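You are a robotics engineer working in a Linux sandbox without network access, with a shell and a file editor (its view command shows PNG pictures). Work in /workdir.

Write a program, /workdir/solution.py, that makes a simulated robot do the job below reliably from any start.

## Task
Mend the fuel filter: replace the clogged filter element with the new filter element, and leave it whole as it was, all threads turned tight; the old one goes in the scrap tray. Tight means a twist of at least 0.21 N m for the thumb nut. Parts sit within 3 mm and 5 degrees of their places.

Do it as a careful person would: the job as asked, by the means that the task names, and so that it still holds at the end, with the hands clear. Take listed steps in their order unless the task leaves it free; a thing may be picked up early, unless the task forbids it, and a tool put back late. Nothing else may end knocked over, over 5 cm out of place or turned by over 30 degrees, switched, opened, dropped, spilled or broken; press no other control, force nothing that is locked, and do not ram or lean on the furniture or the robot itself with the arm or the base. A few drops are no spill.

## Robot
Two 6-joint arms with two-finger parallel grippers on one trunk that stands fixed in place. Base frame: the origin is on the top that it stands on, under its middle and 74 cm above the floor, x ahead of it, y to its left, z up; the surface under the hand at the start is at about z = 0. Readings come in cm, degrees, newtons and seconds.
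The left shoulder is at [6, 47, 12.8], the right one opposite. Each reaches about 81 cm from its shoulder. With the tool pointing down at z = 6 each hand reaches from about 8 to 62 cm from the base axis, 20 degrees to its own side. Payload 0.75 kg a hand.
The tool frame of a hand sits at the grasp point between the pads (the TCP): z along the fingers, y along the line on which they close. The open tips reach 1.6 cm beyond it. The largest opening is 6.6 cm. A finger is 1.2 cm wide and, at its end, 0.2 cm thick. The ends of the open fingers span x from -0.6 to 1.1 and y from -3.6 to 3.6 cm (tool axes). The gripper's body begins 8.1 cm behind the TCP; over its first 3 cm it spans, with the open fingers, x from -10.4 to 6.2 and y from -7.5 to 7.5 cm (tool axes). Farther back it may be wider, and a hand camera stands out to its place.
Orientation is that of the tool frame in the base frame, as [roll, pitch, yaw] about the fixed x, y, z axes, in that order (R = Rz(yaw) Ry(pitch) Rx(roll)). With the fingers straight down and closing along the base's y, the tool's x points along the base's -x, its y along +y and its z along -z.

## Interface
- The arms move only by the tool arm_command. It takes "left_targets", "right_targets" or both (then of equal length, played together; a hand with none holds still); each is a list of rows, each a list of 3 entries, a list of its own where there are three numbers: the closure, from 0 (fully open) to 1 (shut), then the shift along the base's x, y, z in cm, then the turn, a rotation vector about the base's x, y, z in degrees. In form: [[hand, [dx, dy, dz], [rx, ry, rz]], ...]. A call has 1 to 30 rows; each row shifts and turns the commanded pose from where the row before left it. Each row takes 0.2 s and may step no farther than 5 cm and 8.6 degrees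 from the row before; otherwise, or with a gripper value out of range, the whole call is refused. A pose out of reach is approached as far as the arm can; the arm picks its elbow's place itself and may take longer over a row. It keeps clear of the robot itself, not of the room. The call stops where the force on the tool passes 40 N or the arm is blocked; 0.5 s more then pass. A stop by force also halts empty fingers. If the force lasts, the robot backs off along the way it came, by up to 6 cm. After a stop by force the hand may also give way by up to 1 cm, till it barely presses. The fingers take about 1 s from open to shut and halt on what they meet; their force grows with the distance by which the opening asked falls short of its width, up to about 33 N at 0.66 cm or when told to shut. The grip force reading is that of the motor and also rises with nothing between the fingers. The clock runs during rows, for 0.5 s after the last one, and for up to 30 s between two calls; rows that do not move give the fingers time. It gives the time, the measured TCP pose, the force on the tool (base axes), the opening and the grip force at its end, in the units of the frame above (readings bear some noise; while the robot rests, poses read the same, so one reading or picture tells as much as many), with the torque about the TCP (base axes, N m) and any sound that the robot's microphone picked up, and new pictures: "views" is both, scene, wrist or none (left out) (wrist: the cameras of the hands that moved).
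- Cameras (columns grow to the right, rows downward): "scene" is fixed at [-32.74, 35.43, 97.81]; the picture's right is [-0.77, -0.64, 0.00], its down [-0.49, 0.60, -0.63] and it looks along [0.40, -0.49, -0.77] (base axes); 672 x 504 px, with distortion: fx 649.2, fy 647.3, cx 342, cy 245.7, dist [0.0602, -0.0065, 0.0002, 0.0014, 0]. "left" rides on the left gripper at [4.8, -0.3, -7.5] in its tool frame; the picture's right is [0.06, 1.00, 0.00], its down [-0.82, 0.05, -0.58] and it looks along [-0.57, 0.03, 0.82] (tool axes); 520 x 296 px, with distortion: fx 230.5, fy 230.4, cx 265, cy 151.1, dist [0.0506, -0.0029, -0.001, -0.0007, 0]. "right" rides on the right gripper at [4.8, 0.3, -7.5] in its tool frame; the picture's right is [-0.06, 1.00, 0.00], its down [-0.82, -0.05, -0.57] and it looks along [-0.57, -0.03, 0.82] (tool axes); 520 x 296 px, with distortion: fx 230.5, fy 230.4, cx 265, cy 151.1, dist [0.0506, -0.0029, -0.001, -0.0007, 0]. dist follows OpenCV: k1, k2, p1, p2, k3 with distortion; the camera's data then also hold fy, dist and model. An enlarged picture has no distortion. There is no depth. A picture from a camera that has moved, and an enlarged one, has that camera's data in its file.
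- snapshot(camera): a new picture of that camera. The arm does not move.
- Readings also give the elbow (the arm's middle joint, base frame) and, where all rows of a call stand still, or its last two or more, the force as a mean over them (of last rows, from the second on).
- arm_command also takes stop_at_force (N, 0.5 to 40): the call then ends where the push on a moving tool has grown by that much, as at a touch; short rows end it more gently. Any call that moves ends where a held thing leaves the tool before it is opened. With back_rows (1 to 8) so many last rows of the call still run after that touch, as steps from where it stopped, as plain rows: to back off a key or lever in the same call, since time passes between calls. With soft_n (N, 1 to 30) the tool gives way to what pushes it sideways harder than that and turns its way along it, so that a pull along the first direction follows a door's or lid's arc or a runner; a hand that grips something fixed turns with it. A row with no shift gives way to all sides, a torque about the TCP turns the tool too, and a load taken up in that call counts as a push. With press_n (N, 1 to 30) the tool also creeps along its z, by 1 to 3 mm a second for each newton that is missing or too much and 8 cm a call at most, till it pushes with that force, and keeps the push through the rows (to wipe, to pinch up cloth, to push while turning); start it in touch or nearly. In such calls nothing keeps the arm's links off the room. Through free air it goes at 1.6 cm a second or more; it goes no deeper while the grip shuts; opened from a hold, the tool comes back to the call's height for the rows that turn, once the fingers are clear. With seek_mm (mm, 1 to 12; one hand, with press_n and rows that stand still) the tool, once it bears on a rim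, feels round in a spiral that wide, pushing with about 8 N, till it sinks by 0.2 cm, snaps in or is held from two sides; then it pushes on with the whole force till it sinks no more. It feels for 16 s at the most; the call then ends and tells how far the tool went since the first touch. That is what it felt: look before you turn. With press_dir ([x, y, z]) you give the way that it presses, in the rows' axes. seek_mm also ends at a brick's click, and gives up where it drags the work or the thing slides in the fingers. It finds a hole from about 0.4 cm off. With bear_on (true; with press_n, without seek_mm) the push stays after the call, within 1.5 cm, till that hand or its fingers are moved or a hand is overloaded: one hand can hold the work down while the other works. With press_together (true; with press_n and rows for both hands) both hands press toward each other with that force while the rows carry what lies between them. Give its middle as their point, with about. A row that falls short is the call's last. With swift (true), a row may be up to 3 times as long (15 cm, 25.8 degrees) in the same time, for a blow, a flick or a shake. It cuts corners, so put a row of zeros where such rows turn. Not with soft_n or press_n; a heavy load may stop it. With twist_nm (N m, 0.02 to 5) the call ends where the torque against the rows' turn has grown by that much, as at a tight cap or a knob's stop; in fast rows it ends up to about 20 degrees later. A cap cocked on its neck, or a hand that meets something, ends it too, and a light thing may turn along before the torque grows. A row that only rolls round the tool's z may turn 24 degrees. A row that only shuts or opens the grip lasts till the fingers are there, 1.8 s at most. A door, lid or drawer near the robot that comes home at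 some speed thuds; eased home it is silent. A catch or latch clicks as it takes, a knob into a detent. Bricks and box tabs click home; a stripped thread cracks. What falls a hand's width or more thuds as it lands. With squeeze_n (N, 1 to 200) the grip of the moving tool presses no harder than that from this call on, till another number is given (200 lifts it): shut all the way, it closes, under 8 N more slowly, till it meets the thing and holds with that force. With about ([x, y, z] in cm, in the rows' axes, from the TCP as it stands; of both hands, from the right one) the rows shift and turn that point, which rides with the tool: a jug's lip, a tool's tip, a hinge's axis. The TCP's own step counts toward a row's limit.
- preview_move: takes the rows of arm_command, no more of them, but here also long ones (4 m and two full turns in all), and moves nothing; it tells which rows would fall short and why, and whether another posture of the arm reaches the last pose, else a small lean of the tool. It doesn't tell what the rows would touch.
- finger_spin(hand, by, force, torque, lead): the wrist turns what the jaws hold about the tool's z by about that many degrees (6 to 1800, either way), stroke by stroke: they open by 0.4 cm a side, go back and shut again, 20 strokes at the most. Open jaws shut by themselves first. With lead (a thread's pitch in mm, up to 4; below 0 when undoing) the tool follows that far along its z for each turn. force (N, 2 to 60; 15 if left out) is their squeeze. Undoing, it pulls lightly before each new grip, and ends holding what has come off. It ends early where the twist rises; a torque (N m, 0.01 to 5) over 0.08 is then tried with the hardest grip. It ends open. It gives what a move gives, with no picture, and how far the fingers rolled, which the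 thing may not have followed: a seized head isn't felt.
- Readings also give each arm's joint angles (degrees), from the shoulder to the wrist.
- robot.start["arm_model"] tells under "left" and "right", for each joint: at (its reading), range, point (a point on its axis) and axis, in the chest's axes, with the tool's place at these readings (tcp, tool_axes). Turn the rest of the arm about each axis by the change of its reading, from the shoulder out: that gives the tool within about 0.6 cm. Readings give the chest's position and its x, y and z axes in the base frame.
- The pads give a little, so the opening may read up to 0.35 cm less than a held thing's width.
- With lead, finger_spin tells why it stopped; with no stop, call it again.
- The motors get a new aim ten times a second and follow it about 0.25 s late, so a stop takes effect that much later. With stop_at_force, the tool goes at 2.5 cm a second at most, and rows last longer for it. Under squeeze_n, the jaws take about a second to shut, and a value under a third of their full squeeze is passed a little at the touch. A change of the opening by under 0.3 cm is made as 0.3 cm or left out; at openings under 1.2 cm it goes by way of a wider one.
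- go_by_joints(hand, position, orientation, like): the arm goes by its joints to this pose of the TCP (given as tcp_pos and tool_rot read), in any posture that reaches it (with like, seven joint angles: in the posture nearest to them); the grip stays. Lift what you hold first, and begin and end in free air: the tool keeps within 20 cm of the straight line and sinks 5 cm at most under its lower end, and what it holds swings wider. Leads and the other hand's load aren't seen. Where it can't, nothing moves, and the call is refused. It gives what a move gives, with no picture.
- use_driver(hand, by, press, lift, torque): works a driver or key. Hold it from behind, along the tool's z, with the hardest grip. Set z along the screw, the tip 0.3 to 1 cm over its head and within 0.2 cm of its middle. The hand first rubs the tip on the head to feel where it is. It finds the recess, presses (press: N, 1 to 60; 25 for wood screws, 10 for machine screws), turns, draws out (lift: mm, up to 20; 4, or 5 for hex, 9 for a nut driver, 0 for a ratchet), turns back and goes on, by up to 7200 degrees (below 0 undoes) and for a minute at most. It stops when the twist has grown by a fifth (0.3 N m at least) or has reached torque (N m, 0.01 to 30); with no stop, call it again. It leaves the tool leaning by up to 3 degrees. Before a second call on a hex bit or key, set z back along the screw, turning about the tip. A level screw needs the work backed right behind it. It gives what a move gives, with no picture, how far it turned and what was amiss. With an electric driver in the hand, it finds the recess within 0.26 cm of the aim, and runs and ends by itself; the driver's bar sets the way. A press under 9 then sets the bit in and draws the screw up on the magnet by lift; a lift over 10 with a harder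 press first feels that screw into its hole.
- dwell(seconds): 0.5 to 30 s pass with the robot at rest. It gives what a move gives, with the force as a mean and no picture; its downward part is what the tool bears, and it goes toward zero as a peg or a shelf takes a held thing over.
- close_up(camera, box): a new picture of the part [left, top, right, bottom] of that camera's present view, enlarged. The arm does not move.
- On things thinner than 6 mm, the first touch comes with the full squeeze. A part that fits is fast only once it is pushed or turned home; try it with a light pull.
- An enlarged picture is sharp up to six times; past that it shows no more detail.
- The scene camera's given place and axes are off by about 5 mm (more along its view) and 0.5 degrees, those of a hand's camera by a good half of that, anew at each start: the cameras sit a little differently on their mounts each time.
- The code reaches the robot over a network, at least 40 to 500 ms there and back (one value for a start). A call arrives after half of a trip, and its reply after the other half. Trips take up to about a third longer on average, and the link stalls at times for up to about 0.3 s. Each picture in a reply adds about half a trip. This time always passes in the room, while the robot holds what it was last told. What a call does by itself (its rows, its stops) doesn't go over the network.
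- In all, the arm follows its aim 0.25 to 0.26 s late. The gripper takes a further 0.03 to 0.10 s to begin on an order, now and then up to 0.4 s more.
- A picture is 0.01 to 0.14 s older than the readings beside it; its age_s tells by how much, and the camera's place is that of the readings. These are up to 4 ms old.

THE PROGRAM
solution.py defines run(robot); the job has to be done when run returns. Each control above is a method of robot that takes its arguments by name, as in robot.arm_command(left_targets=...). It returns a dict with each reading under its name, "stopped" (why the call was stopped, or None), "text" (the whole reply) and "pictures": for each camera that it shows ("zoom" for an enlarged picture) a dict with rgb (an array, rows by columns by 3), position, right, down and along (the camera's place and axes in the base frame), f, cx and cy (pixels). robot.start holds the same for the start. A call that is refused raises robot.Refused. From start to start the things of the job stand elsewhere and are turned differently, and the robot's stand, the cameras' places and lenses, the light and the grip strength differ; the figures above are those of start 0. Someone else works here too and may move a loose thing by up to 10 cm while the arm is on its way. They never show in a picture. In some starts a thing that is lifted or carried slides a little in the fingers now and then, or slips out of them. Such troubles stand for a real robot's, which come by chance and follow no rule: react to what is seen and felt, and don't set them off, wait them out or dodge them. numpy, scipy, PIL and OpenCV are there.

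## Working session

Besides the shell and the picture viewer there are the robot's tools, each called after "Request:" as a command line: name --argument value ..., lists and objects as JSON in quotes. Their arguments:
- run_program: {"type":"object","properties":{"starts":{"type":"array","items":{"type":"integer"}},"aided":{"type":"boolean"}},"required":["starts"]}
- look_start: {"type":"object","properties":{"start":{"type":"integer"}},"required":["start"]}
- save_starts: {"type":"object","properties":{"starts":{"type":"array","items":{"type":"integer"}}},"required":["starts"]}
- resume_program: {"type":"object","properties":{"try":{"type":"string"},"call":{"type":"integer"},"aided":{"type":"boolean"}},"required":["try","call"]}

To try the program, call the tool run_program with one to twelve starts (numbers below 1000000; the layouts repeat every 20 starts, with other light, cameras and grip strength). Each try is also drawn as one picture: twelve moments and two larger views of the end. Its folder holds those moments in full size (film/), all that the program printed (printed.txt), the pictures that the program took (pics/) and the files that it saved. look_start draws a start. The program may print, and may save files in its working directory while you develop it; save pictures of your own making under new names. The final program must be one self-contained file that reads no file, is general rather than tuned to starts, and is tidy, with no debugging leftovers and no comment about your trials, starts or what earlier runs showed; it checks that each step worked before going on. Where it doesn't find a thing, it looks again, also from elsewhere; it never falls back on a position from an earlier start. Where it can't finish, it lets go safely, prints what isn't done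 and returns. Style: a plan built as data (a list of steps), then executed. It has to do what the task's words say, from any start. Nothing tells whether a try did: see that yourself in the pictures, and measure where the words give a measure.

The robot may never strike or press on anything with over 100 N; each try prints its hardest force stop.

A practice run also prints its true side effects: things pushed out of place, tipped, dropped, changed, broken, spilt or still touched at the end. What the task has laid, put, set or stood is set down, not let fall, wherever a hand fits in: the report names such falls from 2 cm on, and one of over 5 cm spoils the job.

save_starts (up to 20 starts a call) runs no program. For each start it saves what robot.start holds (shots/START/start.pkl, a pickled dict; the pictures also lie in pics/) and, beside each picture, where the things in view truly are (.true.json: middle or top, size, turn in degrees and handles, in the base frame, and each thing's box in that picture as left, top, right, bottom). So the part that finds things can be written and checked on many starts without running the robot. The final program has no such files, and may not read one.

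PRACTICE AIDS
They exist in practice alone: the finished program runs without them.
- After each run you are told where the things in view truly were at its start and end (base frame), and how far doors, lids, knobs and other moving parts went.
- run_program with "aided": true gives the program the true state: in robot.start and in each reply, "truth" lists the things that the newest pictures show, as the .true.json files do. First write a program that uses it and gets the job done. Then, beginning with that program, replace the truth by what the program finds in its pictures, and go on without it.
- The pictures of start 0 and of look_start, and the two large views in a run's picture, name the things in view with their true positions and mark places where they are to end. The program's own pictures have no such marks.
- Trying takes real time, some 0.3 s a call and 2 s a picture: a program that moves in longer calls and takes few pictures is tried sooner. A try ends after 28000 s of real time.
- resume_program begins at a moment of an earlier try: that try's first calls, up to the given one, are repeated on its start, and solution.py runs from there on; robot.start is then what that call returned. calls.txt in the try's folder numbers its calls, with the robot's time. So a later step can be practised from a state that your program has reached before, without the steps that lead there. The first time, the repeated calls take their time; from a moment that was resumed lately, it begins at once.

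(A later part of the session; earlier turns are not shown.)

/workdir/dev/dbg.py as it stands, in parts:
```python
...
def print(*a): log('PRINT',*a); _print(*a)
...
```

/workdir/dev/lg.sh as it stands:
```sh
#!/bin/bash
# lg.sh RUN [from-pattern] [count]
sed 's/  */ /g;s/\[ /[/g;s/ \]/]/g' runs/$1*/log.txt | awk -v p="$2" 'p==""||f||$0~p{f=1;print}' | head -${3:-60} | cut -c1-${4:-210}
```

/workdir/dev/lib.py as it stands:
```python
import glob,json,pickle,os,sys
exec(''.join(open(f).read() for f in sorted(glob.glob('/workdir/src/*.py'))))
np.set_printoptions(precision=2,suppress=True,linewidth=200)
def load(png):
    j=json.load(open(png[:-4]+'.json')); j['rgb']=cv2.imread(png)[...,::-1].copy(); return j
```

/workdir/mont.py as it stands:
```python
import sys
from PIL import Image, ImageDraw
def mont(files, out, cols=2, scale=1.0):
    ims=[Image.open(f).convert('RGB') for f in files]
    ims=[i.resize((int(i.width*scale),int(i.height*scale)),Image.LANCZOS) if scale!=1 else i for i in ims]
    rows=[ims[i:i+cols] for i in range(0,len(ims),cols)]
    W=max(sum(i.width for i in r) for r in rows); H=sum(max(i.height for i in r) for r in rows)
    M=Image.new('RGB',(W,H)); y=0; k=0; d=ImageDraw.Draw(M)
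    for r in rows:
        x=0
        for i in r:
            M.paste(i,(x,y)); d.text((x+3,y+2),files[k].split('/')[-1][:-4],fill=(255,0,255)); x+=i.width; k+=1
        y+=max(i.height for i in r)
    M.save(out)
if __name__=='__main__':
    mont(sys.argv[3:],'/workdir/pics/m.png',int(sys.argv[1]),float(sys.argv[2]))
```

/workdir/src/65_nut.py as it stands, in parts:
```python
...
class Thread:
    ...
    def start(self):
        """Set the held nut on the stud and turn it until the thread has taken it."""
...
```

```bash
cd /workdir && dev/lg.sh 029_start48 "===== put the clogged" 30 230; echo; dev/lg.sh 029_start59 "===== put the clogged" 22 200; echo; dev/lg.sh 029_start40 "===== unscrew" 80 170 | tail -22
```

```text
[281s #141] ===== put the clogged element in the scrap tray
[286s #143] travel right [11.34 -10.22 14.24] tilt 20 j6 0 err [-0.11 0.1 0.1 0.23 -0.17 -0.13]
[291s #145] settle [-0.02 0.01 0.2 0.21 0.01 -0.04] F [0.1 -0.2 2.]
[301s #154] lower -> None n 9 lat max 0.12 end [0.03 0.01 -0.06] Fz [1, 0, 0, 0, 1, 1, 1, 1, 1] Fxy [-1.1 -0.4] slack [0.23 0.4 0.41 0.19 0.19 0.29]
[306s #159] settle [-0.02 0.04 -0.01 0.26 0.12 0.05] F [0.5 1.9 0.]
[308s #160] closed clogged element 5.25 32.6
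[311s #161] STOPPED arm_command stopped in row 7 (right hand): the held thing left the tool; the commanded pose is now the measured one
[311s #161] PRINT put the clogged element in the scrap tray: the clogged element slipped out of the fingers
[311s #161] LOST clogged element [11.44 -9.75 4.89]
[318s #163] STOPPED arm_command stopped in row 4 (right hand): the force on the tool passed its limit at 59 N (the readings are from after the stop); the commanded pose is now the measured one
[318s #163] PRINT put the clogged element in the scrap tray: the right arm was stopped
[318s #163] LOST clogged element [11.44 -9.75 4.89]
[324s #165] STOPPED arm_command stopped in row 4 (right hand): the force on the tool passed its limit at 60 N (the readings are from after the stop); the commanded pose is now the measured one
[324s #165] PRINT put the clogged element in the scrap tray: the right arm was stopped
[324s #165] PRINT Not done: put the clogged element in the scrap tray; put the new element in; put the cover on; start the thumb nut on its thread; turn the thumb nut tight; take the hands away

[273s #146] ===== put the clogged element in the scrap tray
[278s #147] travel left [28.01 47. 32.] tilt 0 j6 1 err [0.43 -0.08 0.22 -0.13 0.16 -0.01]
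[285s #149] travel right [12.41 -3.99 27.] tilt 0 j6 0 err [-0.46 -0.35 0.28 0.26 -0.04 0.17]
[285s #150] TRUTH moved filter cover [-0.9 16.2 6.1] -> [-0.9 16.1 2.9] tilt 0
[285s #150] cal filter 0.79 263 state [-1.09 -0.28 -0.27 2.38 1.06 1.58 0. 0.14 -0.24 0.14 0. 0.01 -0.28 0.5 -2.07] misfit 0.6
[289s #151] travel right [12.46 -1.52 24.] tilt 0 j6 -1 err [-0.08 -0.18 -0.07 -0.07 -0.22 -0.01]
[289s #152] cal filter 0.74 238 state [-1.12 0.12 -0.39 2.27 0.93 -1.33 0.14 0.28 -0.43 0.04 0.07 0.01 -0.8 0.84 0.97] misfit 1.42
[289s #153] cal fingers sup 0.95 d [-0.08 -0.08 0.06 -0.05 0.11 -0.03]
[294s #154] travel right [9.84 3.46 19.67] tilt 10 j6 75 err [0.1 0.04 -0.1 -0.26 -0.02 0.02]
[294s #155] cal filter 0.67 228 state [-1.16 0.38 -0.83 2.43 1.26 -0.54 0.11 0.32 -0.34 0.12 -0.15 -0.1 -0.6 0.82 0.14] misfit 2.25
[300s #156] travel right [15.55 2.63 19.67] tilt 10 j6 -73 err [-0.13 0.07 -0.14 -0.14 -0.03 -0.23]
[300s #157] cal filter 0.69 211 state [-1.21 0.58 -1.1 2.52 1.46 -0.4 0.1 0.3 -0.36 0.04 -0.06 -0.08 -0.64 0.84 -0.] misfit 2.46
[304s #158] travel right [12.9 4.37 17.88] tilt 10 j6 0 err [0.14 0.05 -0.15 -0.27 0.04 -0.01]
[304s #159] cal filter 0.62 151 state [-1.19 0.57 -1.08 2.5 1.42 -0.29 0.1 0.29 -0.37 0.02 -0.04 -0.07 -0.63 0.85 -0.1] misfit 2.4
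[304s #160] cal fingers sup 0.94 d [-0.01 -0.05 -0. -0.04 0.08 0.06]
[304s #160] calibrated right [13.11 5.82 0.] 89.65 true {'name': 'filter cover', 'centre': [-0.9, 16.1, 2.9], 'size': [7.4, 7.4, 5.8], 'yaw': 82.0, 'tilt': 0, 'foot_top_z': [0.0, 5.8]}
[306s #161] PRINT put the clogged element in the scrap tray: the right hand cannot get at the clogged element
[310s #163] travel right [13.16 5.41 14.24] tilt 20 j6 -20 err [0.13 -0.28 -0.5 -0.77 0.11 0.02]
[316s #166] settle [-0.05 -0.04 0.25 0.26 0.1 -0.26] F [-0.5 -2.6 -0.2]
[324s #175] lower -> None n 9 lat max 0.18 end [-0.05 -0.14 -0.14] Fz [0, 1, 1, 1, 0, 1, 2, 1, 0] Fxy [-0.7 -2.5] slack [0.29 0.99 0.38 0.14 0.05 0.45]
[329s #180] settle [0.09 -0.02 0.14 0.1 -0.34 0.01] F [-0.2 0.9 -1.2]
[331s #181] closed clogged element 5.22 32.7

[144s #69] roll -290 j6 -145 [11.62 -9.73 15.32] lean [0.06 -0.14] F [-1.7 -2.7 1.4] Mz -0.01 w 3.05
[146s #71] comes off False 15.34
[153s #75] settle [-0.04 -0.04 -0. -0.07 -0.03 0.15] F [-0.2 -2.8 -1.5]
[158s #77] roll -290 j6 -145 [11.58 -9.8 15.42] lean [0.4 -0.22] F [-0.7 -3.3 1.6] Mz -0.03 w 3.05
[161s #79] comes off False 15.44
[166s #82] settle [0.03 -0.04 -0.01 0.01 -0.07 -0.2] F [0.1 2.6 0.3]
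[171s #84] roll -290 j6 -146 [11.51 -9.88 15.49] lean [-0.05 0.22] F [-1.3 3.6 -0.8] Mz -0.06 w 3.12
[174s #86] comes off False 15.77
[180s #89] settle [0.04 0. 0.03 0.07 0.01 -0.15] F [-0.3 -2.3 -1.3]
[184s #91] roll -290 j6 -145 [11.58 -9.75 15.63] lean [0.3 -0.03] F [-0.2 -2.2 2.7] Mz -0.02 w 3.05
[186s #92] comes off True 16.47
[187s #93] closed thumb nut 3.05 32.4
[189s #94] STOPPED arm_command stopped in row 5 (right hand): the held thing left the tool; the commanded pose is now the measured one
[189s #94] PRINT unscrew the thumb nut: the thumb nut slipped out of the fingers
[196s #96] travel right [11.46 -9.68 22.13] tilt 0 j6 -5 err [0.11 -0.01 -0. 0.53 0.18 0.4]
[200s #98] TRUTH moved thumb nut [12. -10. 13.5] -> [12. -10. 14.3] tilt 0
[200s #98] measure thumb nut 2.5 False sup 0.14 d [-0.36 -1.21 -0.02 -0.04 -0.07 -0.] [11.46 -9.68 17.03] true [12.0, -10.0, 14.3] tilt 0
[200s #98] PRINT unscrew the thumb nut: the thumb nut is not where it was
[203s #100] travel right [11.46 -9.68 22.13] tilt 0 j6 -4 err [-0.06 0.07 0.01 -0.23 0. 0.5]
[206s #102] measure thumb nut 2.5 False sup 0.14 d [-0.35 -1.21 -0.03 -0.06 -0. -0.] [11.46 -9.68 17.03] true [12.0, -10.0, 14.3] tilt 0
[206s #102] PRINT unscrew the thumb nut: the thumb nut is not where it was
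[206s #102] PRINT Not done: unscrew the thumb nut; set the thumb nut aside; set the cover aside; put the clogged element in the scrap tray; put the new element in; put th
```

```bash
cd /workdir && ls runs/029_start47 && sed -n 160,172p runs/029_start47/calls.txt | cut -c1-400; ls dev
```

```text
calls.txt
film
film.png
fits
log.txt
pics
printed.txt
solution.py
state_0.pkl
state_112.pkl
state_129.pkl
state_15.pkl
state_163.pkl
state_22.pkl
state_24.pkl
state_244.pkl
state_313.pkl
state_366.pkl
state_38.pkl
state_399.pkl
state_499.pkl
160 292.5 s arm_command
161 293.4 s arm_command
162 294.9 s arm_command
163 296.9 s arm_command
164 298.1 s arm_command
165 299.4 s arm_command
166 304.0 s arm_command
167 308.1 s arm_command
168 309.1 s arm_command
169 313.6 s arm_command
170 317.8 s arm_command
171 318.7 s arm_command
172 325.5 s arm_command
__pycache__
cal.py
dbg.py
err.py
exp1.py
exp10.py
exp2.py
exp3.py
exp4.py
exp5.py
exp6.py
exp7.py
exp8.py
exp9.py
geo.pkl
geo.py
geo2.py
lay.py
lg.sh
lib.py
lib0.py
mock.py
plot.py
res9.py
stopat.py
sub.py
t1.py
tbare.py
tcls.py
tfind.py
trk.py
```

```bash
cd /workdir && cat > solution.py <<'E'
def run(robot):
    print(robot.start["text"])
    print({k:v for k,v in robot.start.items() if k not in ("text","pictures","truth","arm_model")})
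    print(list(robot.start))
E
grep -h "  hold" runs/02[789]*/log.txt | sed 's/  */ /g;s/\[ /[/g;s/ \]/]/g' | awk '{$1="";$2="";print}' | cut -c1-150 | sort | head -90
```

```text
  hold clogged element sup 0.66 d [0.01 -0.06 -0.12 0.07 0.37 -0.] [9.15 -17.04 10.64] tilt 1.06 true [9.2, -17.9, 10.2] tilt 1
  hold clogged element sup 0.67 d [-0.01 -0.08 0.25 0.64 -0.19 0.] [14.78 9.71 10.69] tilt 0.79 true [15.3, 9.7, 10.6] tilt 1
  hold clogged element sup 0.72 d [-0.03 -0.08 0.01 -0.1 -0.18 -0.] [30.36 5.7 10.55] tilt 0.21 true [30.2, 5.4, 10.5] tilt 0
  hold clogged element sup 0.76 d [-0.04 -0.08 0.16 0.37 -0.43 0.] [29.54 5.32 10.44] tilt 0.94 true [29.7, 5.2, 10.3] tilt 1
  hold clogged element sup 0.77 d [-0.01 0.02 0.02 -0.46 -0.59 0.] [28.45 26.62 9.85] tilt 0.71 true [28.5, 26.5, 9.7] tilt 0
  hold clogged element sup 0.78 d [-0.03 0.01 0.15 -0.53 -0.59 -0.01] [28.21 25.74 10.08] tilt 0.58 true [28.6, 25.8, 9.8] tilt 1
  hold clogged element sup 0.78 d [-0.12 0.06 -0.02 -0.06 -0.68 -0.01] [29.1 27.16 9.4] tilt 0.48 true [28.7, 27.3, 9.1] tilt 1
  hold clogged element sup 0.78 d [0.01 -0.02 0.08 -0.63 -0.89 -0.] [28.77 26.75 9.95] tilt 0.48 true [29.4, 26.8, 9.8] tilt 0
  hold clogged element sup 0.79 d [0. -0.11 0.17 1.01 0.07 -0.] [14.88 9.31 10.82] tilt 1.68 true [14.7, 9.2, 10.7] tilt 1
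  hold clogged element sup 0.80 d [-0.05 0.03 0.08 -0.36 -0.5 0.] [29.7 26. 10.19] tilt 0.56 true [29.4, 26.2, 10.0] tilt 0
  hold clogged element sup 0.82 d [-0.05 -0.05 0.21 0.65 -0.47 -0.] [18.97 4.36 10.74] tilt 0.85 true [20.1, 4.5, 10.7] tilt 0
  hold cover sup 0.40 d [-0.01 -0.03 0.12 3.56 -0.91 0.03] [16.36 -15.16 18.74] tilt 0.58 true [17.2, -15.1, 18.1] tilt 2
  hold cover sup 0.65 d [-0.03 0.16 0.05 0.09 -0.48 0.02] [13.26 -2.12 5.9] tilt 0.46 true [14.0, -1.9, 5.8] tilt 0
  hold cover sup 0.67 d [-0.03 -0.13 0.21 0.55 0.36 -0.02] [-0.1 16.18 6.07] tilt 0.98 true [-0.9, 16.2, 6.1] tilt 0
  hold cover sup 0.70 d [-0.01 -0.04 0.32 -5.56 -1.37 -0.] [13.4 -2.22 6.36] tilt 5.5 true [13.1, -1.9, 6.3] tilt 0
  hold cover sup 0.71 d [-0.07 0.23 -0.26 -0.14 -0.15 0.] [13.64 16.48 4.91] tilt 0.59 true [14.1, 16.6, 4.9] tilt 1
  hold cover sup 0.75 d [-0.03 0.06 0.1 -3.72 -2.03 -0.04] [26.5 5.1 18.68] tilt 3.76 true [27.1, 5.2, 18.6] tilt 1
  hold cover sup 0.76 d [0.01 -0.01 -0.12 -1.2 -1.1 -0.01] [40.35 11.78 5.88] tilt 0.54 true [39.7, 11.8, 5.7] tilt 1
  hold cover sup 0.77 d [0. 0.03 0.17 5.43 0.07 0.01] [4.32 -24.36 6.06] tilt 5.05 true [4.9, -24.6, 5.9] tilt 0
  hold cover sup 0.77 d [0.01 -0.04 0.26 -0.58 -0.22 -0.] [27.44 4.88 18.55] tilt 0.76 true [26.9, 5.1, 18.5] tilt 1
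  hold cover sup 0.77 d [0.02 0.05 0.02 0.05 -0.44 -0.01] [14.98 -26.22 5.84] tilt 0.66 true [15.0, -26.5, 5.8] tilt 0
  hold cover sup 0.77 d [0.05 -0.1 0.2 -0.67 -0.36 -0.] [27.38 5.05 18.65] tilt 0.32 true [27.1, 5.3, 18.6] tilt 0
  hold cover sup 0.78 d [-0.04 -0.22 0.17 4.76 -1.28 0.01] [12.52 -9.67 18.77] tilt 4.43 true [12.1, -10.0, 18.7] tilt 1
  hold cover sup 0.78 d [0.05 0.07 0.09 0.28 -0.26 -0.] [27.27 -14.73 18.91] tilt 0.19 true [26.9, -15.1, 18.9] tilt 0
  hold cover sup 0.79 d [-0.09 0.1 -0.27 -1.58 -1.57 -0.] [40.61 12.27 5.42] tilt 1.53 true [40.8, 12.4, 5.5] tilt 1
  hold cover sup 0.79 d [0.01 0.02 0.04 0.55 0.56 0.01] [-4.55 -14.16 5.96] tilt 0.23 true [-4.1, -14.2, 5.9] tilt 1
  hold cover sup 0.79 d [0.02 -0.01 0.17 3.17 -4.05 -0.02] [34.71 -28.57 6.1] tilt 5.32 true [34.0, -29.0, 6.0] tilt 1
  hold cover sup 0.80 d [-0.12 0.22 -0.05 -4.59 -2.18 -0.03] [26.76 4.99 18.45] tilt 4.8 true [27.2, 5.2, 18.3] tilt 0
  hold cover sup 0.80 d [0.05 0.07 0.21 0.13 -0.36 0.] [27.13 -14.69 18.94] tilt 0.46 true [27.1, -14.9, 18.9] tilt 0
  hold cover sup 0.80 d [0.06 -0.02 0.15 5.29 3.24 0.03] [-3.34 -12.45 6.35] tilt 6.28 true [-3.4, -12.8, 6.0] tilt 0
  hold cover sup 0.81 d [-0.04 0.1 -0.07 -3.89 -1.88 0.01] [26.28 4.98 18.46] tilt 3.63 true [26.5, 5.0, 18.4] tilt 1
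  hold cover sup 0.81 d [-0.05 0.11 0.17 -3.98 0.05 0.02] [13.63 5.26 18.74] tilt 3.9 true [12.9, 5.4, 18.6] tilt 0
  hold cover sup 0.83 d [-0.04 0.06 0.01 0.01 0.09 -0.] [1.37 -15.7 6.02] tilt 0.24 true [2.3, -15.5, 6.1] tilt 0
  hold new element sup 0.80 d [-0.04 -0.04 0.31 -0. -0.11 0.] [27.42 -15.17 20.79] tilt 0.26 true [27.1, -15.5, 20.7] tilt 0
  hold new element sup 0.80 d [0.03 0.05 0.52 0.51 -0.7 -0.] [27.77 4.99 20.9] tilt 0.86 true [27.0, 5.0, 20.7] tilt 1
  hold new element sup 0.81 d [-0.02 -0.03 0.21 -0.03 -0.22 -0.] [27.03 -15.04 20.14] tilt 0.13 true [27.0, -15.2, 20.1] tilt 0
  hold new element sup 0.85 d [0. 0.07 0.32 0.67 -0.62 -0.01] [26.58 5.51 21.12] tilt 1.27 true [26.6, 5.4, 20.9] tilt 1
  hold new element sup 0.86 d [-0.01 0.02 0.58 0.35 -0.2 -0.] [26.57 5.48 20.86] tilt 0.73 true [26.8, 5.5, 20.6] tilt 1
  hold new element sup 0.87 d [-0.02 0.05 0.24 0.14 -0.71 0.] [16.14 -15.49 20.51] tilt 0.93 true [17.0, -15.4, 20.4] tilt 1
  hold new element sup 0.88 d [-0.01 -0.03 0.05 0.06 -0.25 0.] [12.55 -10.18 20.04] tilt 0.06 true [12.1, -10.3, 20.0] tilt 0
  hold new element sup 0.88 d [-0.05 -0.04 0.13 -0.46 0.01 0.] [13.3 5.09 20.08] tilt 0.62 true [12.6, 5.2, 20.0] tilt 0
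  hold new element sup 0.89 d [-0.01 -0.04 0.27 0.4 -0.4 0.] [26.31 5.14 20.17] tilt 1.19 true [27.1, 5.1, 19.9] tilt 1
  hold new element sup 0.89 d [-0.05 -0.12 -0.2 -0. -0.18 -0.] [26.14 4.6 20.03] tilt 0.35 true [26.7, 4.8, 19.8] tilt 1
  hold thumb nut sup 0.46 d [-0.05 0.08 -0.15 -0.39 -0.19 -0.] [-3.23 -16.99 3.87] tilt 0.42 true [-2.5, -17.1, 3.9] tilt 0
  hold thumb nut sup 0.53 d [-0.05 -0.05 0.26 0.88 -0.59 -0.01] [21.42 -30.49 4.49] tilt 1.28 true [21.9, -30.4, 4.4] tilt 0
  hold thumb nut sup 0.55 d [-0.12 0.25 -0.01 -0.58 -0.38 0.] [-3.02 -16.72 3.78] tilt 1.14 true [-2.5, -16.9, 3.9] tilt 1
  hold thumb nut sup 0.59 d [0.07 0.04 -0.33 0.26 -0.06 -0.] [24.42 -30.45 3.52] tilt 0.15 true [24.3, -30.7, 3.6] tilt 0
  hold thumb nut sup 0.66 d [0. 0.03 -0.03 -0.9 -0.97 -0.] [1.42 -21.93 3.8] tilt 1.32 true [1.2, -22.3, 3.7] tilt 1
  hold thumb nut sup 0.72 d [-0.03 0.08 -0.66 3.14 0.96 0.01] [13.24 13.53 3.12] tilt 3.6 true [13.0, 13.7, 3.0] tilt 1
  hold thumb nut sup 0.72 d [-0.27 -0.09 0.11 0.28 -0.11 0.01] [27.61 -14.9 17.01] tilt 1.74 true [27.5, -15.2, 17.1] tilt 1
  hold thumb nut sup 0.78 d [0.1 -0.15 0.21 0.71 0.65 -0.] [40.52 11.8 3.75] tilt 2.49 true [40.9, 11.9, 3.6] tilt 1
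  hold thumb nut sup 0.86 d [-0.08 0.03 0.07 1.05 0.98 0.] [25.36 16.23 3.46] tilt 2.94 true [24.6, 16.3, 3.2] tilt 2
  hold thumb nut sup 0.86 d [0.02 -0.05 0.03 1.12 0.38 -0.01] [13.38 14.35 3.88] tilt 1.33 true [13.7, 14.3, 3.8] tilt 1
  hold thumb nut sup 0.86 d [0.03 0.02 0.16 -1.49 -0.19 0.01] [26.66 4.89 16.61] tilt 2.6 true [27.1, 4.9, 16.5] tilt 1
  hold thumb nut sup 0.86 d [0.03 0.12 0.34 -1.34 0.64 0.01] [15.13 -3.16 4.58] tilt 0.62 true [15.0, -3.6, 4.6] tilt 1
  hold thumb nut sup 0.86 d [0.04 -0.11 -0.2 1.35 0.43 0.01] [13.54 15.61 3.34] tilt 1.81 true [14.2, 15.9, 3.3] tilt 1
  hold thumb nut sup 0.88 d [0.01 -0.17 0.18 0.78 0.12 0.] [13.38 -0.77 3.87] tilt 0.8 true [12.6, -0.4, 4.0] tilt 1
  hold thumb nut sup 0.88 d [0.15 0.16 0.48 -0.17 0.01 -0.] [13.76 5.22 16.79] tilt 0.86 true [13.0, 5.3, 16.7] tilt 2
  hold thumb nut sup 0.89 d [-0. 0.01 0.12 -1.23 -0.04 0.] [25.92 5.62 16.5] tilt 0.33 true [26.6, 5.6, 16.4] tilt 2
  hold thumb nut sup 0.90 d [0.02 0.08 -0.02 -0.48 0.08 0.] [10.57 -25.64 3.97] tilt 0.2 true [10.8, -25.8, 4.0] tilt 0
  hold thumb nut sup 0.95 d [-0.01 -0.12 0.05 -0.6 -0.13 -0.01] [27.45 5.03 16.78] tilt 1.36 true [27.1, 5.1, 16.7] tilt 1
  hold thumb nut sup 0.95 d [0.01 -0.02 -0.34 -3.66 0.58 -0.] [27.94 4.7 15.7] tilt 4.64 true [27.3, 4.9, 15.6] tilt 3
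  hold thumb nut sup 0.97 d [-0.01 -0.02 0.09 -1.09 0.06 -0.] [26.47 5.2 16.48] tilt 2.35 true [26.8, 5.1, 16.4] tilt 1
  hold thumb nut sup 0.98 d [-0.1 -0.08 0.2 -0. -0.18 0.] [12.22 -10.44 16.91] tilt 0.98 true [11.9, -10.5, 16.9] tilt 1
```

Request:
resume_program --try "029_start47" --call 167

```text
start 47: the program ran to its end; ended at 308 s after 0 calls; force stops 0; side effects: none; picture: runs/030_start47/film.png
truly, at the start (base frame, cm): new filter element middle [14.3, -24.4, 4.1], turned -136.0 degrees; filter cover middle [12.0, -10.0, 9.7], turned -90.0 degrees; thumb nut middle [12.0, -10.0, 13.5], turned -90.0 degrees; scrap top [15.0, 11.0, 0.4], turned -90.0 degrees; leaflet middle [41.5, -21.7, 13.3], turned -77.0 degrees; valve pack middle [14.4, 26.0, 1.1], turned 180.0 degrees; duct tape middle [44.0, -65.0, 2.4], turned -30.0 degrees
truly, at the end (base frame, cm): new filter element middle [14.3, -24.4, 4.1], turned -136.0 degrees; filter cover middle [-3.1, -12.8, 2.9], turned -49.0 degrees; thumb nut middle [1.4, -21.9, 0.9], turned -60.0 degrees; clogged filter element middle [12.0, -10.0, 5.9], turned -90.0 degrees; scrap top [15.0, 11.0, 0.4], turned -90.0 degrees; ball bearing middle [-11.6, -6.0, 0.7], turned -97.0 degrees; scrap tray middle [15.0, 11.0, 1.8], turned -90.0 degrees; valve pack middle [14.4, 26.0, 1.1], turned 180.0 degrees
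clock: 308.1
left_tcp_pos: [27.41, 47.16, 32.02]
left_tool_rot: [-180.0, 0.0, -179.5]
left_contact_force: [0.6, 0.0, -0.6]
left_moment: [-0.01, 0.02, 0.01]
left_width: 6.6
left_grip_force: 0.0
left_joint angles: [-0.4, -24.5, 0.0, 96.2, 0.0, 108.4, 0.0]
left_elbow: [-1.01, 46.89, 42.58]
right_tcp_pos: [-2.9, -13.09, 13.43]
right_tool_rot: [179.0, -5.0, -60.0]
right_contact_force: [-0.4, 3.8, 0.2]
right_moment: [-0.02, -0.01, 0.07]
right_width: 6.6
right_grip_force: 0.0
right_joint angles: [104.9, 4.3, 0.0, 103.0, -0.4, 77.8, -15.0]
right_elbow: [3.92, -39.1, 42.28]
right hand out of reach, approached as far as the arm can: row 17 (row 17: the arm would meet the robot's body; short by 0.8 cm and 3.0 degrees)
right joints allow a turn about the tool's z of: [0.0, -160.0]
chest position: [-0.02, -0.01, 12.79]
chest axes: [[1.0, 0.0, 0.0], [0.0, 1.0, 0.0], [0.0, 0.0, 1.0]]
{'stopped': None, 'clock': 308.1, 'left_tcp_pos': [27.41, 47.16, 32.02], 'left_tool_rot': [-180.0, 0.0, -179.5], 'left_contact_force': [0.6, 0.0, -0.6], 'left_moment': [-0.01, 0.02, 0.01], 'left_width': 6.6, 'left_grip_force': 0.0, 'left_joint angles': [-0.4, -24.5, 0.0, 96.2, 0.0, 108.4, 0.0], 'left_elbow': [-1.01, 46.89, 42.58], 'right_tcp_pos': [-2.9, -13.09, 13.43], 'right_tool_rot': [179.0, -5.0, -60.0], 'right_contact_force': [-0.4, 3.8, 0.2], 'right_moment': [-0.02, -0.01, 0.07], 'right_width': 6.6, 'right_grip_force': 0.0, 'right_joint angles': [104.9, 4.3, 0.0, 103.0, -0.4, 77.8, -15.0], 'right_elbow': [3.92, -39.1, 42.28], 'right hand out of reach, approached as far as the arm can': "row 17 (row 17: the arm would meet the robot's body; short by 0.8 cm and 3.0 degrees)", "right joints allow a turn about the tool's z of": [0.0, -160.0], 'chest position': [-0.02, -0.01, 12.79], 'chest axes': [[1.0,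 0.0, 0.0], [0.0, 1.0, 0.0], [0.0, 0.0, 1.0]]}
['stopped', 'text', 'clock', 'left_tcp_pos', 'left_tool_rot', 'left_contact_force', 'left_moment', 'left_width', 'left_grip_force', 'left_joint angles', 'left_elbow', 'right_tcp_pos', 'right_tool_rot', 'right_contact_force', 'right_moment', 'right_width', 'right_grip_force', 'right_joint angles', 'right_elbow', 'right hand out of reach, approached as far as the arm can', "right joints allow a turn about the tool's z of", 'chest position', 'chest axes', 'pictures', 'arm_model']
```

View /workdir/runs/029_start47/film.png

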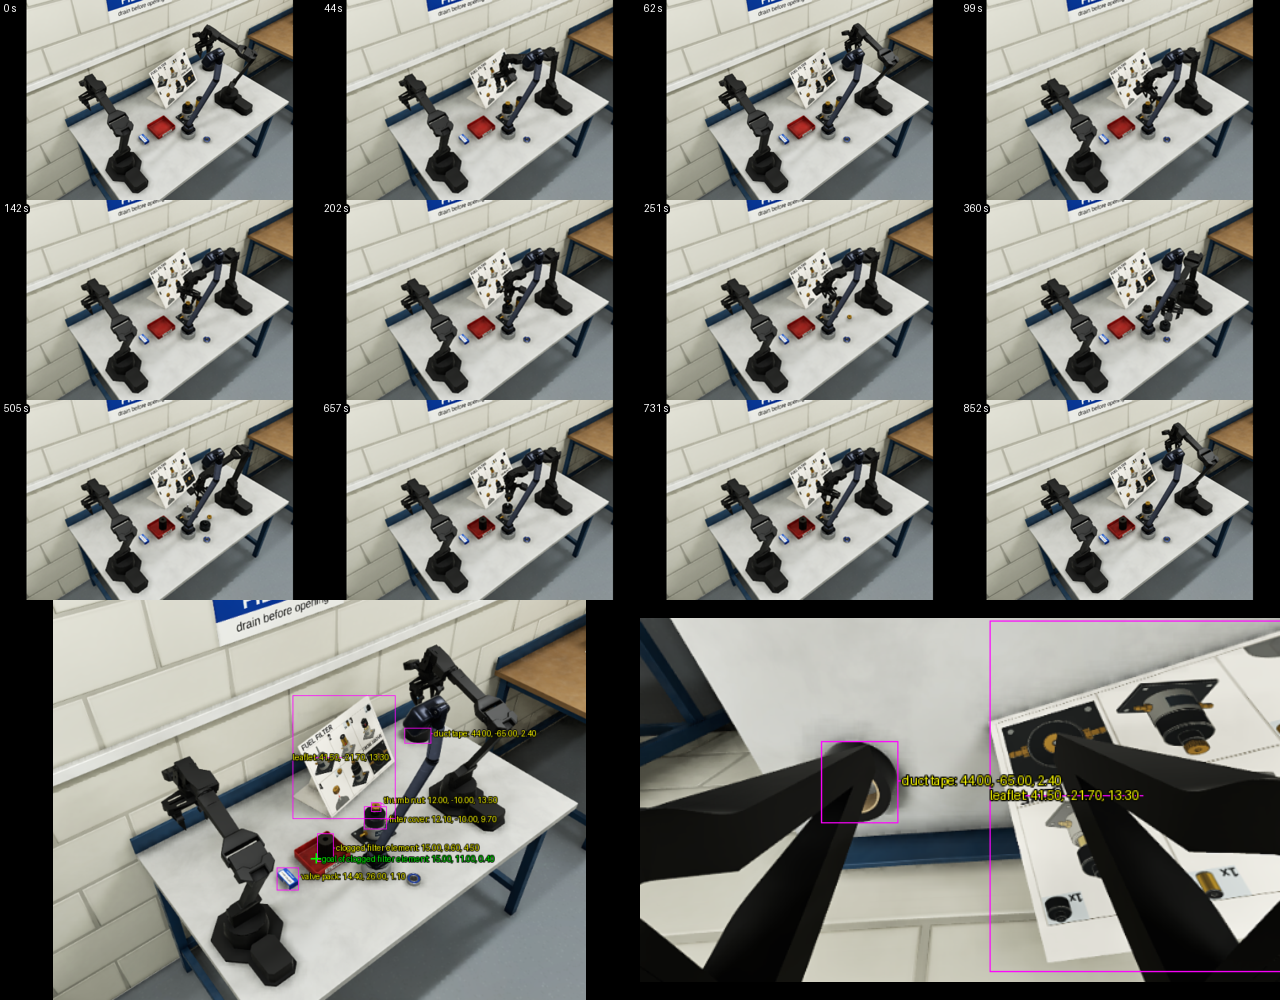

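```bash
cd /workdir && python3 mont.py 3 0.8 shots/{0,1,3,7,12,16}/pics/*scene.png && python3 - <<'E'
import pickle,numpy as np
s=pickle.load(open('shots/0/start.pkl','rb'))
for k in ('left','right'): print(k, s['arm_model'][k]['range'])
E
grep -n "preview" dev/*.py | head
```

```text
left [[-175.0, 175.0], [-104.0, 70.0], [0.0, 0.0], [2.0, 178.0], [-175.0, 175.0], [-105.0, 126.0], [-175.0, 175.0]]
right [[-175.0, 175.0], [-104.0, 70.0], [0.0, 0.0], [2.0, 178.0], [-175.0, 175.0], [-105.0, 126.0], [-175.0, 175.0]]
dev/exp10.py:13:                r=robot.preview_move(left_targets=rows)
```

View /workdir/pics/m.png

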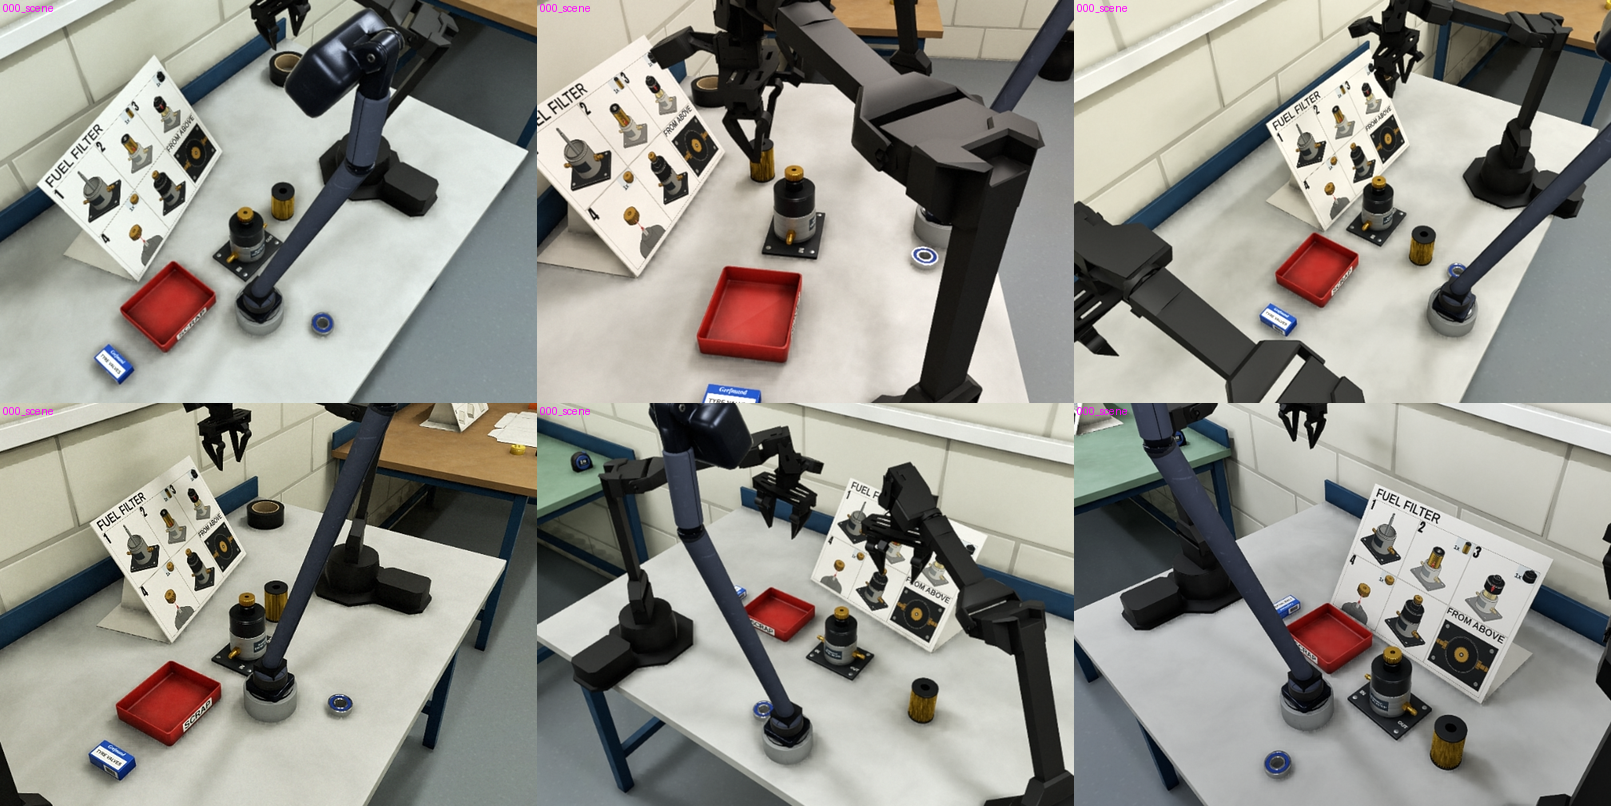

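```bash
cd /workdir && cat dev/exp10.py | head -40; cat dev/mock.py; cat dev/tfind.py | head -50; python3 - <<'E'
import json,glob
for n in range(20):
    T={}
    for f in glob.glob(f'shots/{n}/pics/*.true.json'):
        d=json.load(open(f)); d=d if isinstance(d,list) else d.get('things',d)
        for t in d: T[t['name']]=t
    print(n,' | '.join(f"{k[:10]} {t.get('centre',t.get('top'))[:2]}"+(f" yaw {t['yaw']}" if k=='leaflet' else '') for k,t in T.items() if k in('filter cover','new filter element','leaflet','scrap tray','duct tape','valve pack','ball bearing')))
print(T)
E
```

```text
def run(robot):
    L=Link(robot); _L['link']=L
    A=Arm(L,'left')
    for z in (3,15,24):
        for look in (0,20,45,-20,-45,90,-90,135):
            o=''
            for d in (14,13,12,11,10,9,8,7,6,5):
                p=d*heading(50)[:2]; y=A.facing(p); yaw=230+look
                mid=hand_pose((22,20,22),y); pre=hand_pose((22,20,22),yaw); g=hand_pose((*p,z),yaw)
                rows=[]
                for a,b in ((A.reading(),mid),(mid,pre),(pre,g)):
                    s=change(a,b); rows.append([0.3,s[:3].tolist(),s[3:].tolist()])
                r=robot.preview_move(left_targets=rows)
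                if 'every row' not in r['text']: o=f'{d} '+r['text'][:150]; break
            log(z,look,o)
# kinematic dry run: perfect sight, simple contacts.  usage: mock.py starts...
exec(open('/workdir/dev/tfind.py').read().split("if __name__")[0])
import traceback
NAMES={'nut':'thumb nut','cover':'filter cover','old':'clogged filter element','new':'new filter element'}
class Refused(Exception): pass
class Mock:
    Refused=Refused
    def __init__(s,n):
        s.start=pickle.load(open(f'/workdir/shots/{n}/start.pkl','rb')); T=truths(n); T.update({k:v for k,v in truths((n+20)%40).items() if k not in T}); s.T=T
        s.link=Link(s); s.A={k:Arm(s.link,k) for k in('left','right')}; [setattr(a,'span',a.span+.7) for a in s.A.values()]; s.cmd={k:a.aim for k,a in s.A.items()}; s.q={k:a.joints() for k,a in s.A.items()}
        s.F=shift(*T['thumb nut']['centre'][:2])@turn(z=T['thumb nut']['yaw']); s.tray=shift(*T['scrap']['top'][:2])@turn(z=T['scrap']['yaw'])
        s.parts=Bench().parts
        for k,p in s.parts.items(): p.pose=s.F@shift(z=p.seat)
        s.parts['new'].pose=shift(*T['new filter element']['centre'][:2]); s.held={'left':None,'right':None}; s.w={'left':6.6,'right':6.6}; s.t=0; s.n=0; s.pics=0; s.turns=0; s.trace=[]; s.low=9
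    def reply(s):
        r=dict(clock=s.t,stopped=None,text='')
        for k,a in s.A.items():
            p=a.chain(s.q[k])[0]; j=np.zeros(7); j[JOINTS]=s.q[k]
            r.update({k+'_tcp_pos':p[:3,3].tolist(),k+'_tool_rot':Rotation.from_matrix(p[:3,:3]).as_euler('xyz',degrees=True).tolist(),k+'_joint angles':j.tolist(),k+'_width':s.w[k],k+'_grip_force':0,k+'_contact_force':[0,0,s.f.get(k,0)],k+'_moment':[0,0,max(0,-s.turns*.02)]})
        return r
    f={}
    def arm_command(s,left_targets=None,right_targets=None,**o):
        k='left' if left_targets else 'right'; rows=left_targets or right_targets; a=s.A[k]; assert len(rows)<=30; s.n+=1; s.t+=.2*len(rows)+.8; s.f={}
        for c,d,r in rows:
            assert norm(d)<=5 and (norm(r)<=8.6 or (norm(r)<=24 and norm(d)==0 and abs(unit(np.array(r))@s.cmd[k][:3,2])>.999)),(d,r)
            s.cmd[k]=changed(s.cmd[k],np.r_[d,r]); q=a.solve(s.cmd[k],s.q[k]); assert q is not None,('unreach',s.cmd[k][:3,3],s.q[k])
            reach=norm(apply(a.chain(q)[0],a.wrist)[:2]-a.shoulder[:2]); q=q+np.array([0,.034*reach-.55,.7,0,0,0]); sl=np.array([.25,.7,.6,.2,.15,.3])
            q=np.clip(s.q[k],q-sl,q+sl); P=a.chain(q)[0]; h=s.held[k]
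            if h:
                p,H=h; foot=(P@H)[:3,3]; on=norm(foot[:2]-s.F[:2,3])<1; lo=(p.seat if on else .4 if norm(foot[:2]-s.tray[:2,3])<5 else 0); hi=99
                if p is s.parts['nut'] and on:
                    if s.turns<2250 or (foot[2]<13.45 and (q[5]-s.q[k][5])*a.roll_sign>1): s.turns=min(2260,s.turns-(q[5]-s.q[k][5])*a.roll_sign)
                    lo=12.6+.8*s.turns/2250; hi=lo if s.turns<2250 else 99
                z=np.clip(foot[2],lo,hi)
                if z!=foot[2]: s.f={k:25*(z-foot[2])}; q=a.solve(shift(z=z-foot[2])@P,q); P=a.chain(q)[0]
                p.pose=P@H
            s.q[k]=q; s.trace.append((k,P))
            L=s.T.get('leaflet')
            if L:
                x=apply(inv(shift(*L['centre'][:2])@turn(z=L['yaw']))@P,HAND); ins=(abs(x[:,0])<22)&(abs(x[:,1])<11)
                if ins.any(): s.low=min(s.low,(x[ins,2]-np.clip((x[ins,1]+9.65)*1.6,0,26.5)).min())
            if c==1 and not h:
                s.w[k]=0
                for p in s.parts.values():
                    if norm(apply(P,(0,0,1.2))-apply(p.pose,(0,0,p.pinch)))<.8: s.held[k]=(p,inv(P)@p.pose); s.w[k]=p.width; break
            elif c<1: s.held[k]=None; s.w[k]=6.6*(1-c)
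        return s.reply()
    def snapshot(s,camera): s.pics+=1; s.n+=1; return dict(s.reply(),pictures={camera:s.start['pictures'][camera]})
    def close_up(s,camera,box): s.pics+=1; s.n+=1; return dict(s.reply(),pictures={'zoom':s.start['pictures'][camera]})
def fit(view,model,pose,freedom,pivot=0.0,search=0.0,reach=0.4,others=()):
    if model[0][0] is PLATE: pose=R.F
    for p in R.parts.values():
        if model[0][0] is p.shape: pose=shift(*(p.pose[:3,3]-pose[:3,3]))@pose
    return Fit(pose,np.eye(6)*400,.9,100)
def matches(view,pieces,postures,*a):
    return [Match(.8,R.F if pieces is FILTER_PIECES else R.tray if pieces is TRAY_PIECES else [shift(*p.pose[:3,3]) for p in R.parts.values() if p.pieces is pieces][0])]
def _add(self,view):
    g=self.grid; ok=(norm(g-R.F[:3,3],axis=2)>8.5)&(norm(g,axis=2)>7)&(g[...,0]>R.F[0,3]-27)
    for k,t in R.T.items():
        x=apply(inv(shift(*t.get('centre',t.get('top'))[:2])@turn(z=t['yaw'])),g); ok&=~((abs(x[...,0])<t['size'][0]/2+1)&(abs(x[...,1])<t['size'][1]/2+1))
    self.bare=np.uint8(ok)
Table.add=_add
_take=Hand.take
def take(s,p,h,*a,**k): _take(s,p,h,*a,**k); out.append(f"{s.arm.side[0]}{180-lean(h):.0f}")
Hand.take=take
_sd=Hand.set_down
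def sd(s,p,*a,**k): _sd(s,p,*a,**k); out.append(f"({p[0,3]:.0f},{p[1,3]:.0f})j{s.arm.joints()[5]:.0f}")
Hand.set_down=sd
if __name__=='__main__':
  for n in map(int,sys.argv[1:]):
    R=Mock(n); out=[]; t0=time.time()
    try: run(R)
    except Exception: traceback.print_exc(limit=-3)
    print(n,f'{R.t:.0f}s {R.n} calls {R.pics} pics, leaflet {R.low:.1f}, cpu {time.time()-t0:.0f}',*out,flush=True)
exec(open('/workdir/dev/lib.py').read())
import time
def truths(n):
    T={}
    for c in ('scene','left','right'):
        for t in json.load(open(f'/workdir/shots/{n}/pics/000_{c}.true.json'))['things']: T[t['name']]=t
    return T
def views(n):
    s=pickle.load(open(f'/workdir/shots/{n}/start.pkl','rb'))
    class R: start=s
    L=Link(R()); return [Camera(L).view(s['pictures']['scene'])]+[Camera(L,Arm(L,k)).view(s['pictures'][k]) for k in('left','right')]
if __name__=='__main__':
  for n in map(int,sys.argv[1:]):
    T=truths(n); V=views(n); t0=time.time(); o=f'{n:2d}'
    for name,pc,post in (('thumb nut',FILTER_PIECES,[turn(z=a) for a in range(0,180,30)]),('new filter element',NEW_PIECES,[np.eye(4)]),('scrap',TRAY_PIECES,[turn(z=a) for a in range(0,180,30)])):
        c=np.array(T[name].get('centre',T[name].get('top'))[:2]) if name in T else np.zeros(2)
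        o+=' |'
        for v in V:
            M=matches(v,pc,post); d=[norm(m.pose[:2,3]-c) for m in M]
            g=[(m.score,e) for m,e in zip(M,d) if e<4]; b=[m.score for m,e in zip(M,d) if e>=4]
            o+=(f' {g[0][0]:.2f}({g[0][1]:.1f})' if g else ' ---------')+(f'/{b[0]:.2f}' if b else '/----')
    print(o,f'{time.time()-t0:.0f}s',flush=True)
0 new filter [12.9, -23.5] | filter cov [12.0, -10.0] | duct tape [44.0, -65.0] | valve pack [14.4, 26.0] | leaflet [40.3, -6.0] yaw -72.0
1 new filter [37.2, -13.5] | filter cov [27.0, 5.0] | scrap tray [30.0, 26.0] | valve pack [29.4, 41.0] | leaflet [59.1, -1.4] yaw -94.0 | ball beari [3.4, 9.0]
2 new filter [30.6, -14.7] | filter cov [27.0, 5.0] | scrap tray [30.0, 26.0] | leaflet [54.0, 9.1] yaw -86.0 | valve pack [29.4, 41.0]
3 new filter [12.7, -10.9] | filter cov [27.0, -15.0] | leaflet [45.0, -26.3] yaw -92.0 | valve pack [29.4, 21.0]
4 new filter [19.2, -10.4] | filter cov [27.0, 5.0] | scrap tray [30.0, 26.0] | valve pack [29.4, 41.0] | leaflet [50.0, -3.0] yaw -92.0 | ball beari [3.4, 9.0] | duct tape [59.0, -50.0]
5 new filter [7.7, -24.8] | filter cov [17.0, -15.0] | leaflet [42.8, -26.3] yaw -101.0 | valve pack [19.4, 21.0]
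6 new filter [26.2, -13.5] | filter cov [27.0, 5.0] | scrap tray [30.0, 26.0] | leaflet [54.5, 0.1] yaw -82.0 | valve pack [29.4, 41.0] | ball beari [3.4, 9.0]
7 new filter [14.3, -24.4] | filter cov [12.0, -10.0] | leaflet [41.5, -21.7] yaw -77.0 | duct tape [44.0, -65.0] | valve pack [14.4, 26.0]
8 new filter [21.5, -24.3] | filter cov [12.0, -10.0] | leaflet [40.4, -16.1] yaw -90.0 | duct tape [44.0, -65.0] | valve pack [14.4, 26.0]
9 new filter [16.3, -24.6] | filter cov [27.0, -15.0] | leaflet [53.7, -14.4] yaw -93.0 | valve pack [29.4, 21.0] | ball beari [3.4, -11.0]
10 new filter [28.4, -13.1] | filter cov [27.0, 5.0] | scrap tray [30.0, 26.0] | valve pack [29.4, 41.0] | leaflet [58.3, 1.5] yaw -95.0
11 new filter [36.9, -11.9] | filter cov [27.0, 5.0] | scrap tray [30.0, 26.0] | leaflet [58.4, 8.2] yaw -86.0 | valve pack [29.4, 41.0] | ball beari [3.4, 9.0]
12 new filter [22.3, -18.3] | filter cov [27.0, 5.0] | scrap tray [30.0, 26.0] | valve pack [29.4, 41.0] | leaflet [54.0, 6.6] yaw -101.0 | ball beari [3.4, 9.0]
13 new filter [21.4, -22.8] | filter cov [12.0, -10.0] | leaflet [42.2, -13.7] yaw -102.0 | duct tape [44.0, -65.0] | valve pack [14.4, 26.0]
14 new filter [6.1, -21.2] | filter cov [12.0, -10.0] | valve pack [14.4, 26.0] | duct tape [44.0, -65.0]
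15 new filter [15.2, -23.4] | filter cov [12.0, -10.0] | leaflet [39.0, -15.6] yaw -88.0 | valve pack [14.4, 26.0]
16 new filter [10.9, -24.4] | filter cov [12.0, -10.0] | duct tape [44.0, -65.0] | leaflet [33.6, -0.6] yaw -88.0 | valve pack [14.4, 26.0]
17 new filter [15.6, -22.6] | filter cov [27.0, -15.0] | valve pack [29.4, 21.0]
18 new filter [20.5, -26.0] | filter cov [12.0, -10.0] | valve pack [14.4, 26.0] | leaflet [40.5, -1.3] yaw -101.0
19 new filter [11.2, 18.9] | filter cov [13.0, 5.0] | ball beari [36.6, 1.0] | scrap tray [10.0, -16.0] | valve pack [10.6, -31.0]
{'new filter element': {'name': 'new filter element', 'centre': [11.2, 18.9, 4.1], 'size': [5.4, 5.4, 8.2], 'yaw': -102.0, 'tilt': 0, 'foot_top_z': [0.0, 8.2]}, 'filter cover': {'name': 'filter cover', 'centre': [13.0, 5.0, 9.7], 'size': [7.4, 7.4, 5.8], 'yaw': 90.0, 'tilt': 0, 'foot_top_z': [6.8, 12.6]}, 'thumb nut': {'name': 'thumb nut', 'centre': [13.0, 5.0, 13.5], 'size': [3.2, 3.2, 1.8], 'yaw': 90.0, 'tilt': 0, 'foot_top_z': [12.6, 14.4]}, 'scrap': {'name': 'scrap', 'top': [10.0, -16.0, 0.4], 'size': [14.4, 12.4], 'yaw': 90.0}, 'ball bearing': {'name': 'ball bearing', 'centre': [36.6, 1.0, 0.7], 'size': [4.7, 4.7, 1.4], 'yaw': 83.0, 'tilt': 0, 'foot_top_z': [0.0, 1.4], 'box': [83, 39, 122, 74]}, 'scrap tray': {'name': 'scrap tray', 'centre': [10.0, -16.0, 1.8], 'size': [15.0, 13.0, 3.5], 'yaw': 90.0, 'tilt': 0, 'foot_top_z': [0.0, 3.5]}, 'valve pack': {'name': 'valve pack', 'centre': [10.6, -31.0, 1.1], 'size': [7.0, 3.6, 2.2], 'yaw': 0.0, 'tilt': 0, 'foot_top_z': [0.0, 2.2]}}
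```

```bash
cd /workdir && python3 mont.py 4 0.75 runs/029_start{40,41,43,44,45,46,47,48,50,51,53,59}/table.png
```

```text
Traceback (most recent call last):
  File "/workdir/mont.py", line 16, in <module>
    mont(sys.argv[3:],'/workdir/pics/m.png',int(sys.argv[1]),float(sys.argv[2]))
    ~~~~^^^^^^^^^^^^^^^^^^^^^^^^^^^^^^^^^^^^^^^^^^^^^^^^^^^^^^^^^^^^^^^^^^^^^^^^
  File "/workdir/mont.py", line 4, in mont
    ims=[Image.open(f).convert('RGB') for f in files]
         ~~~~~~~~~~^^^
FileNotFoundError: [Errno 2] No such file or directory: 'runs/029_start40/table.png'
```

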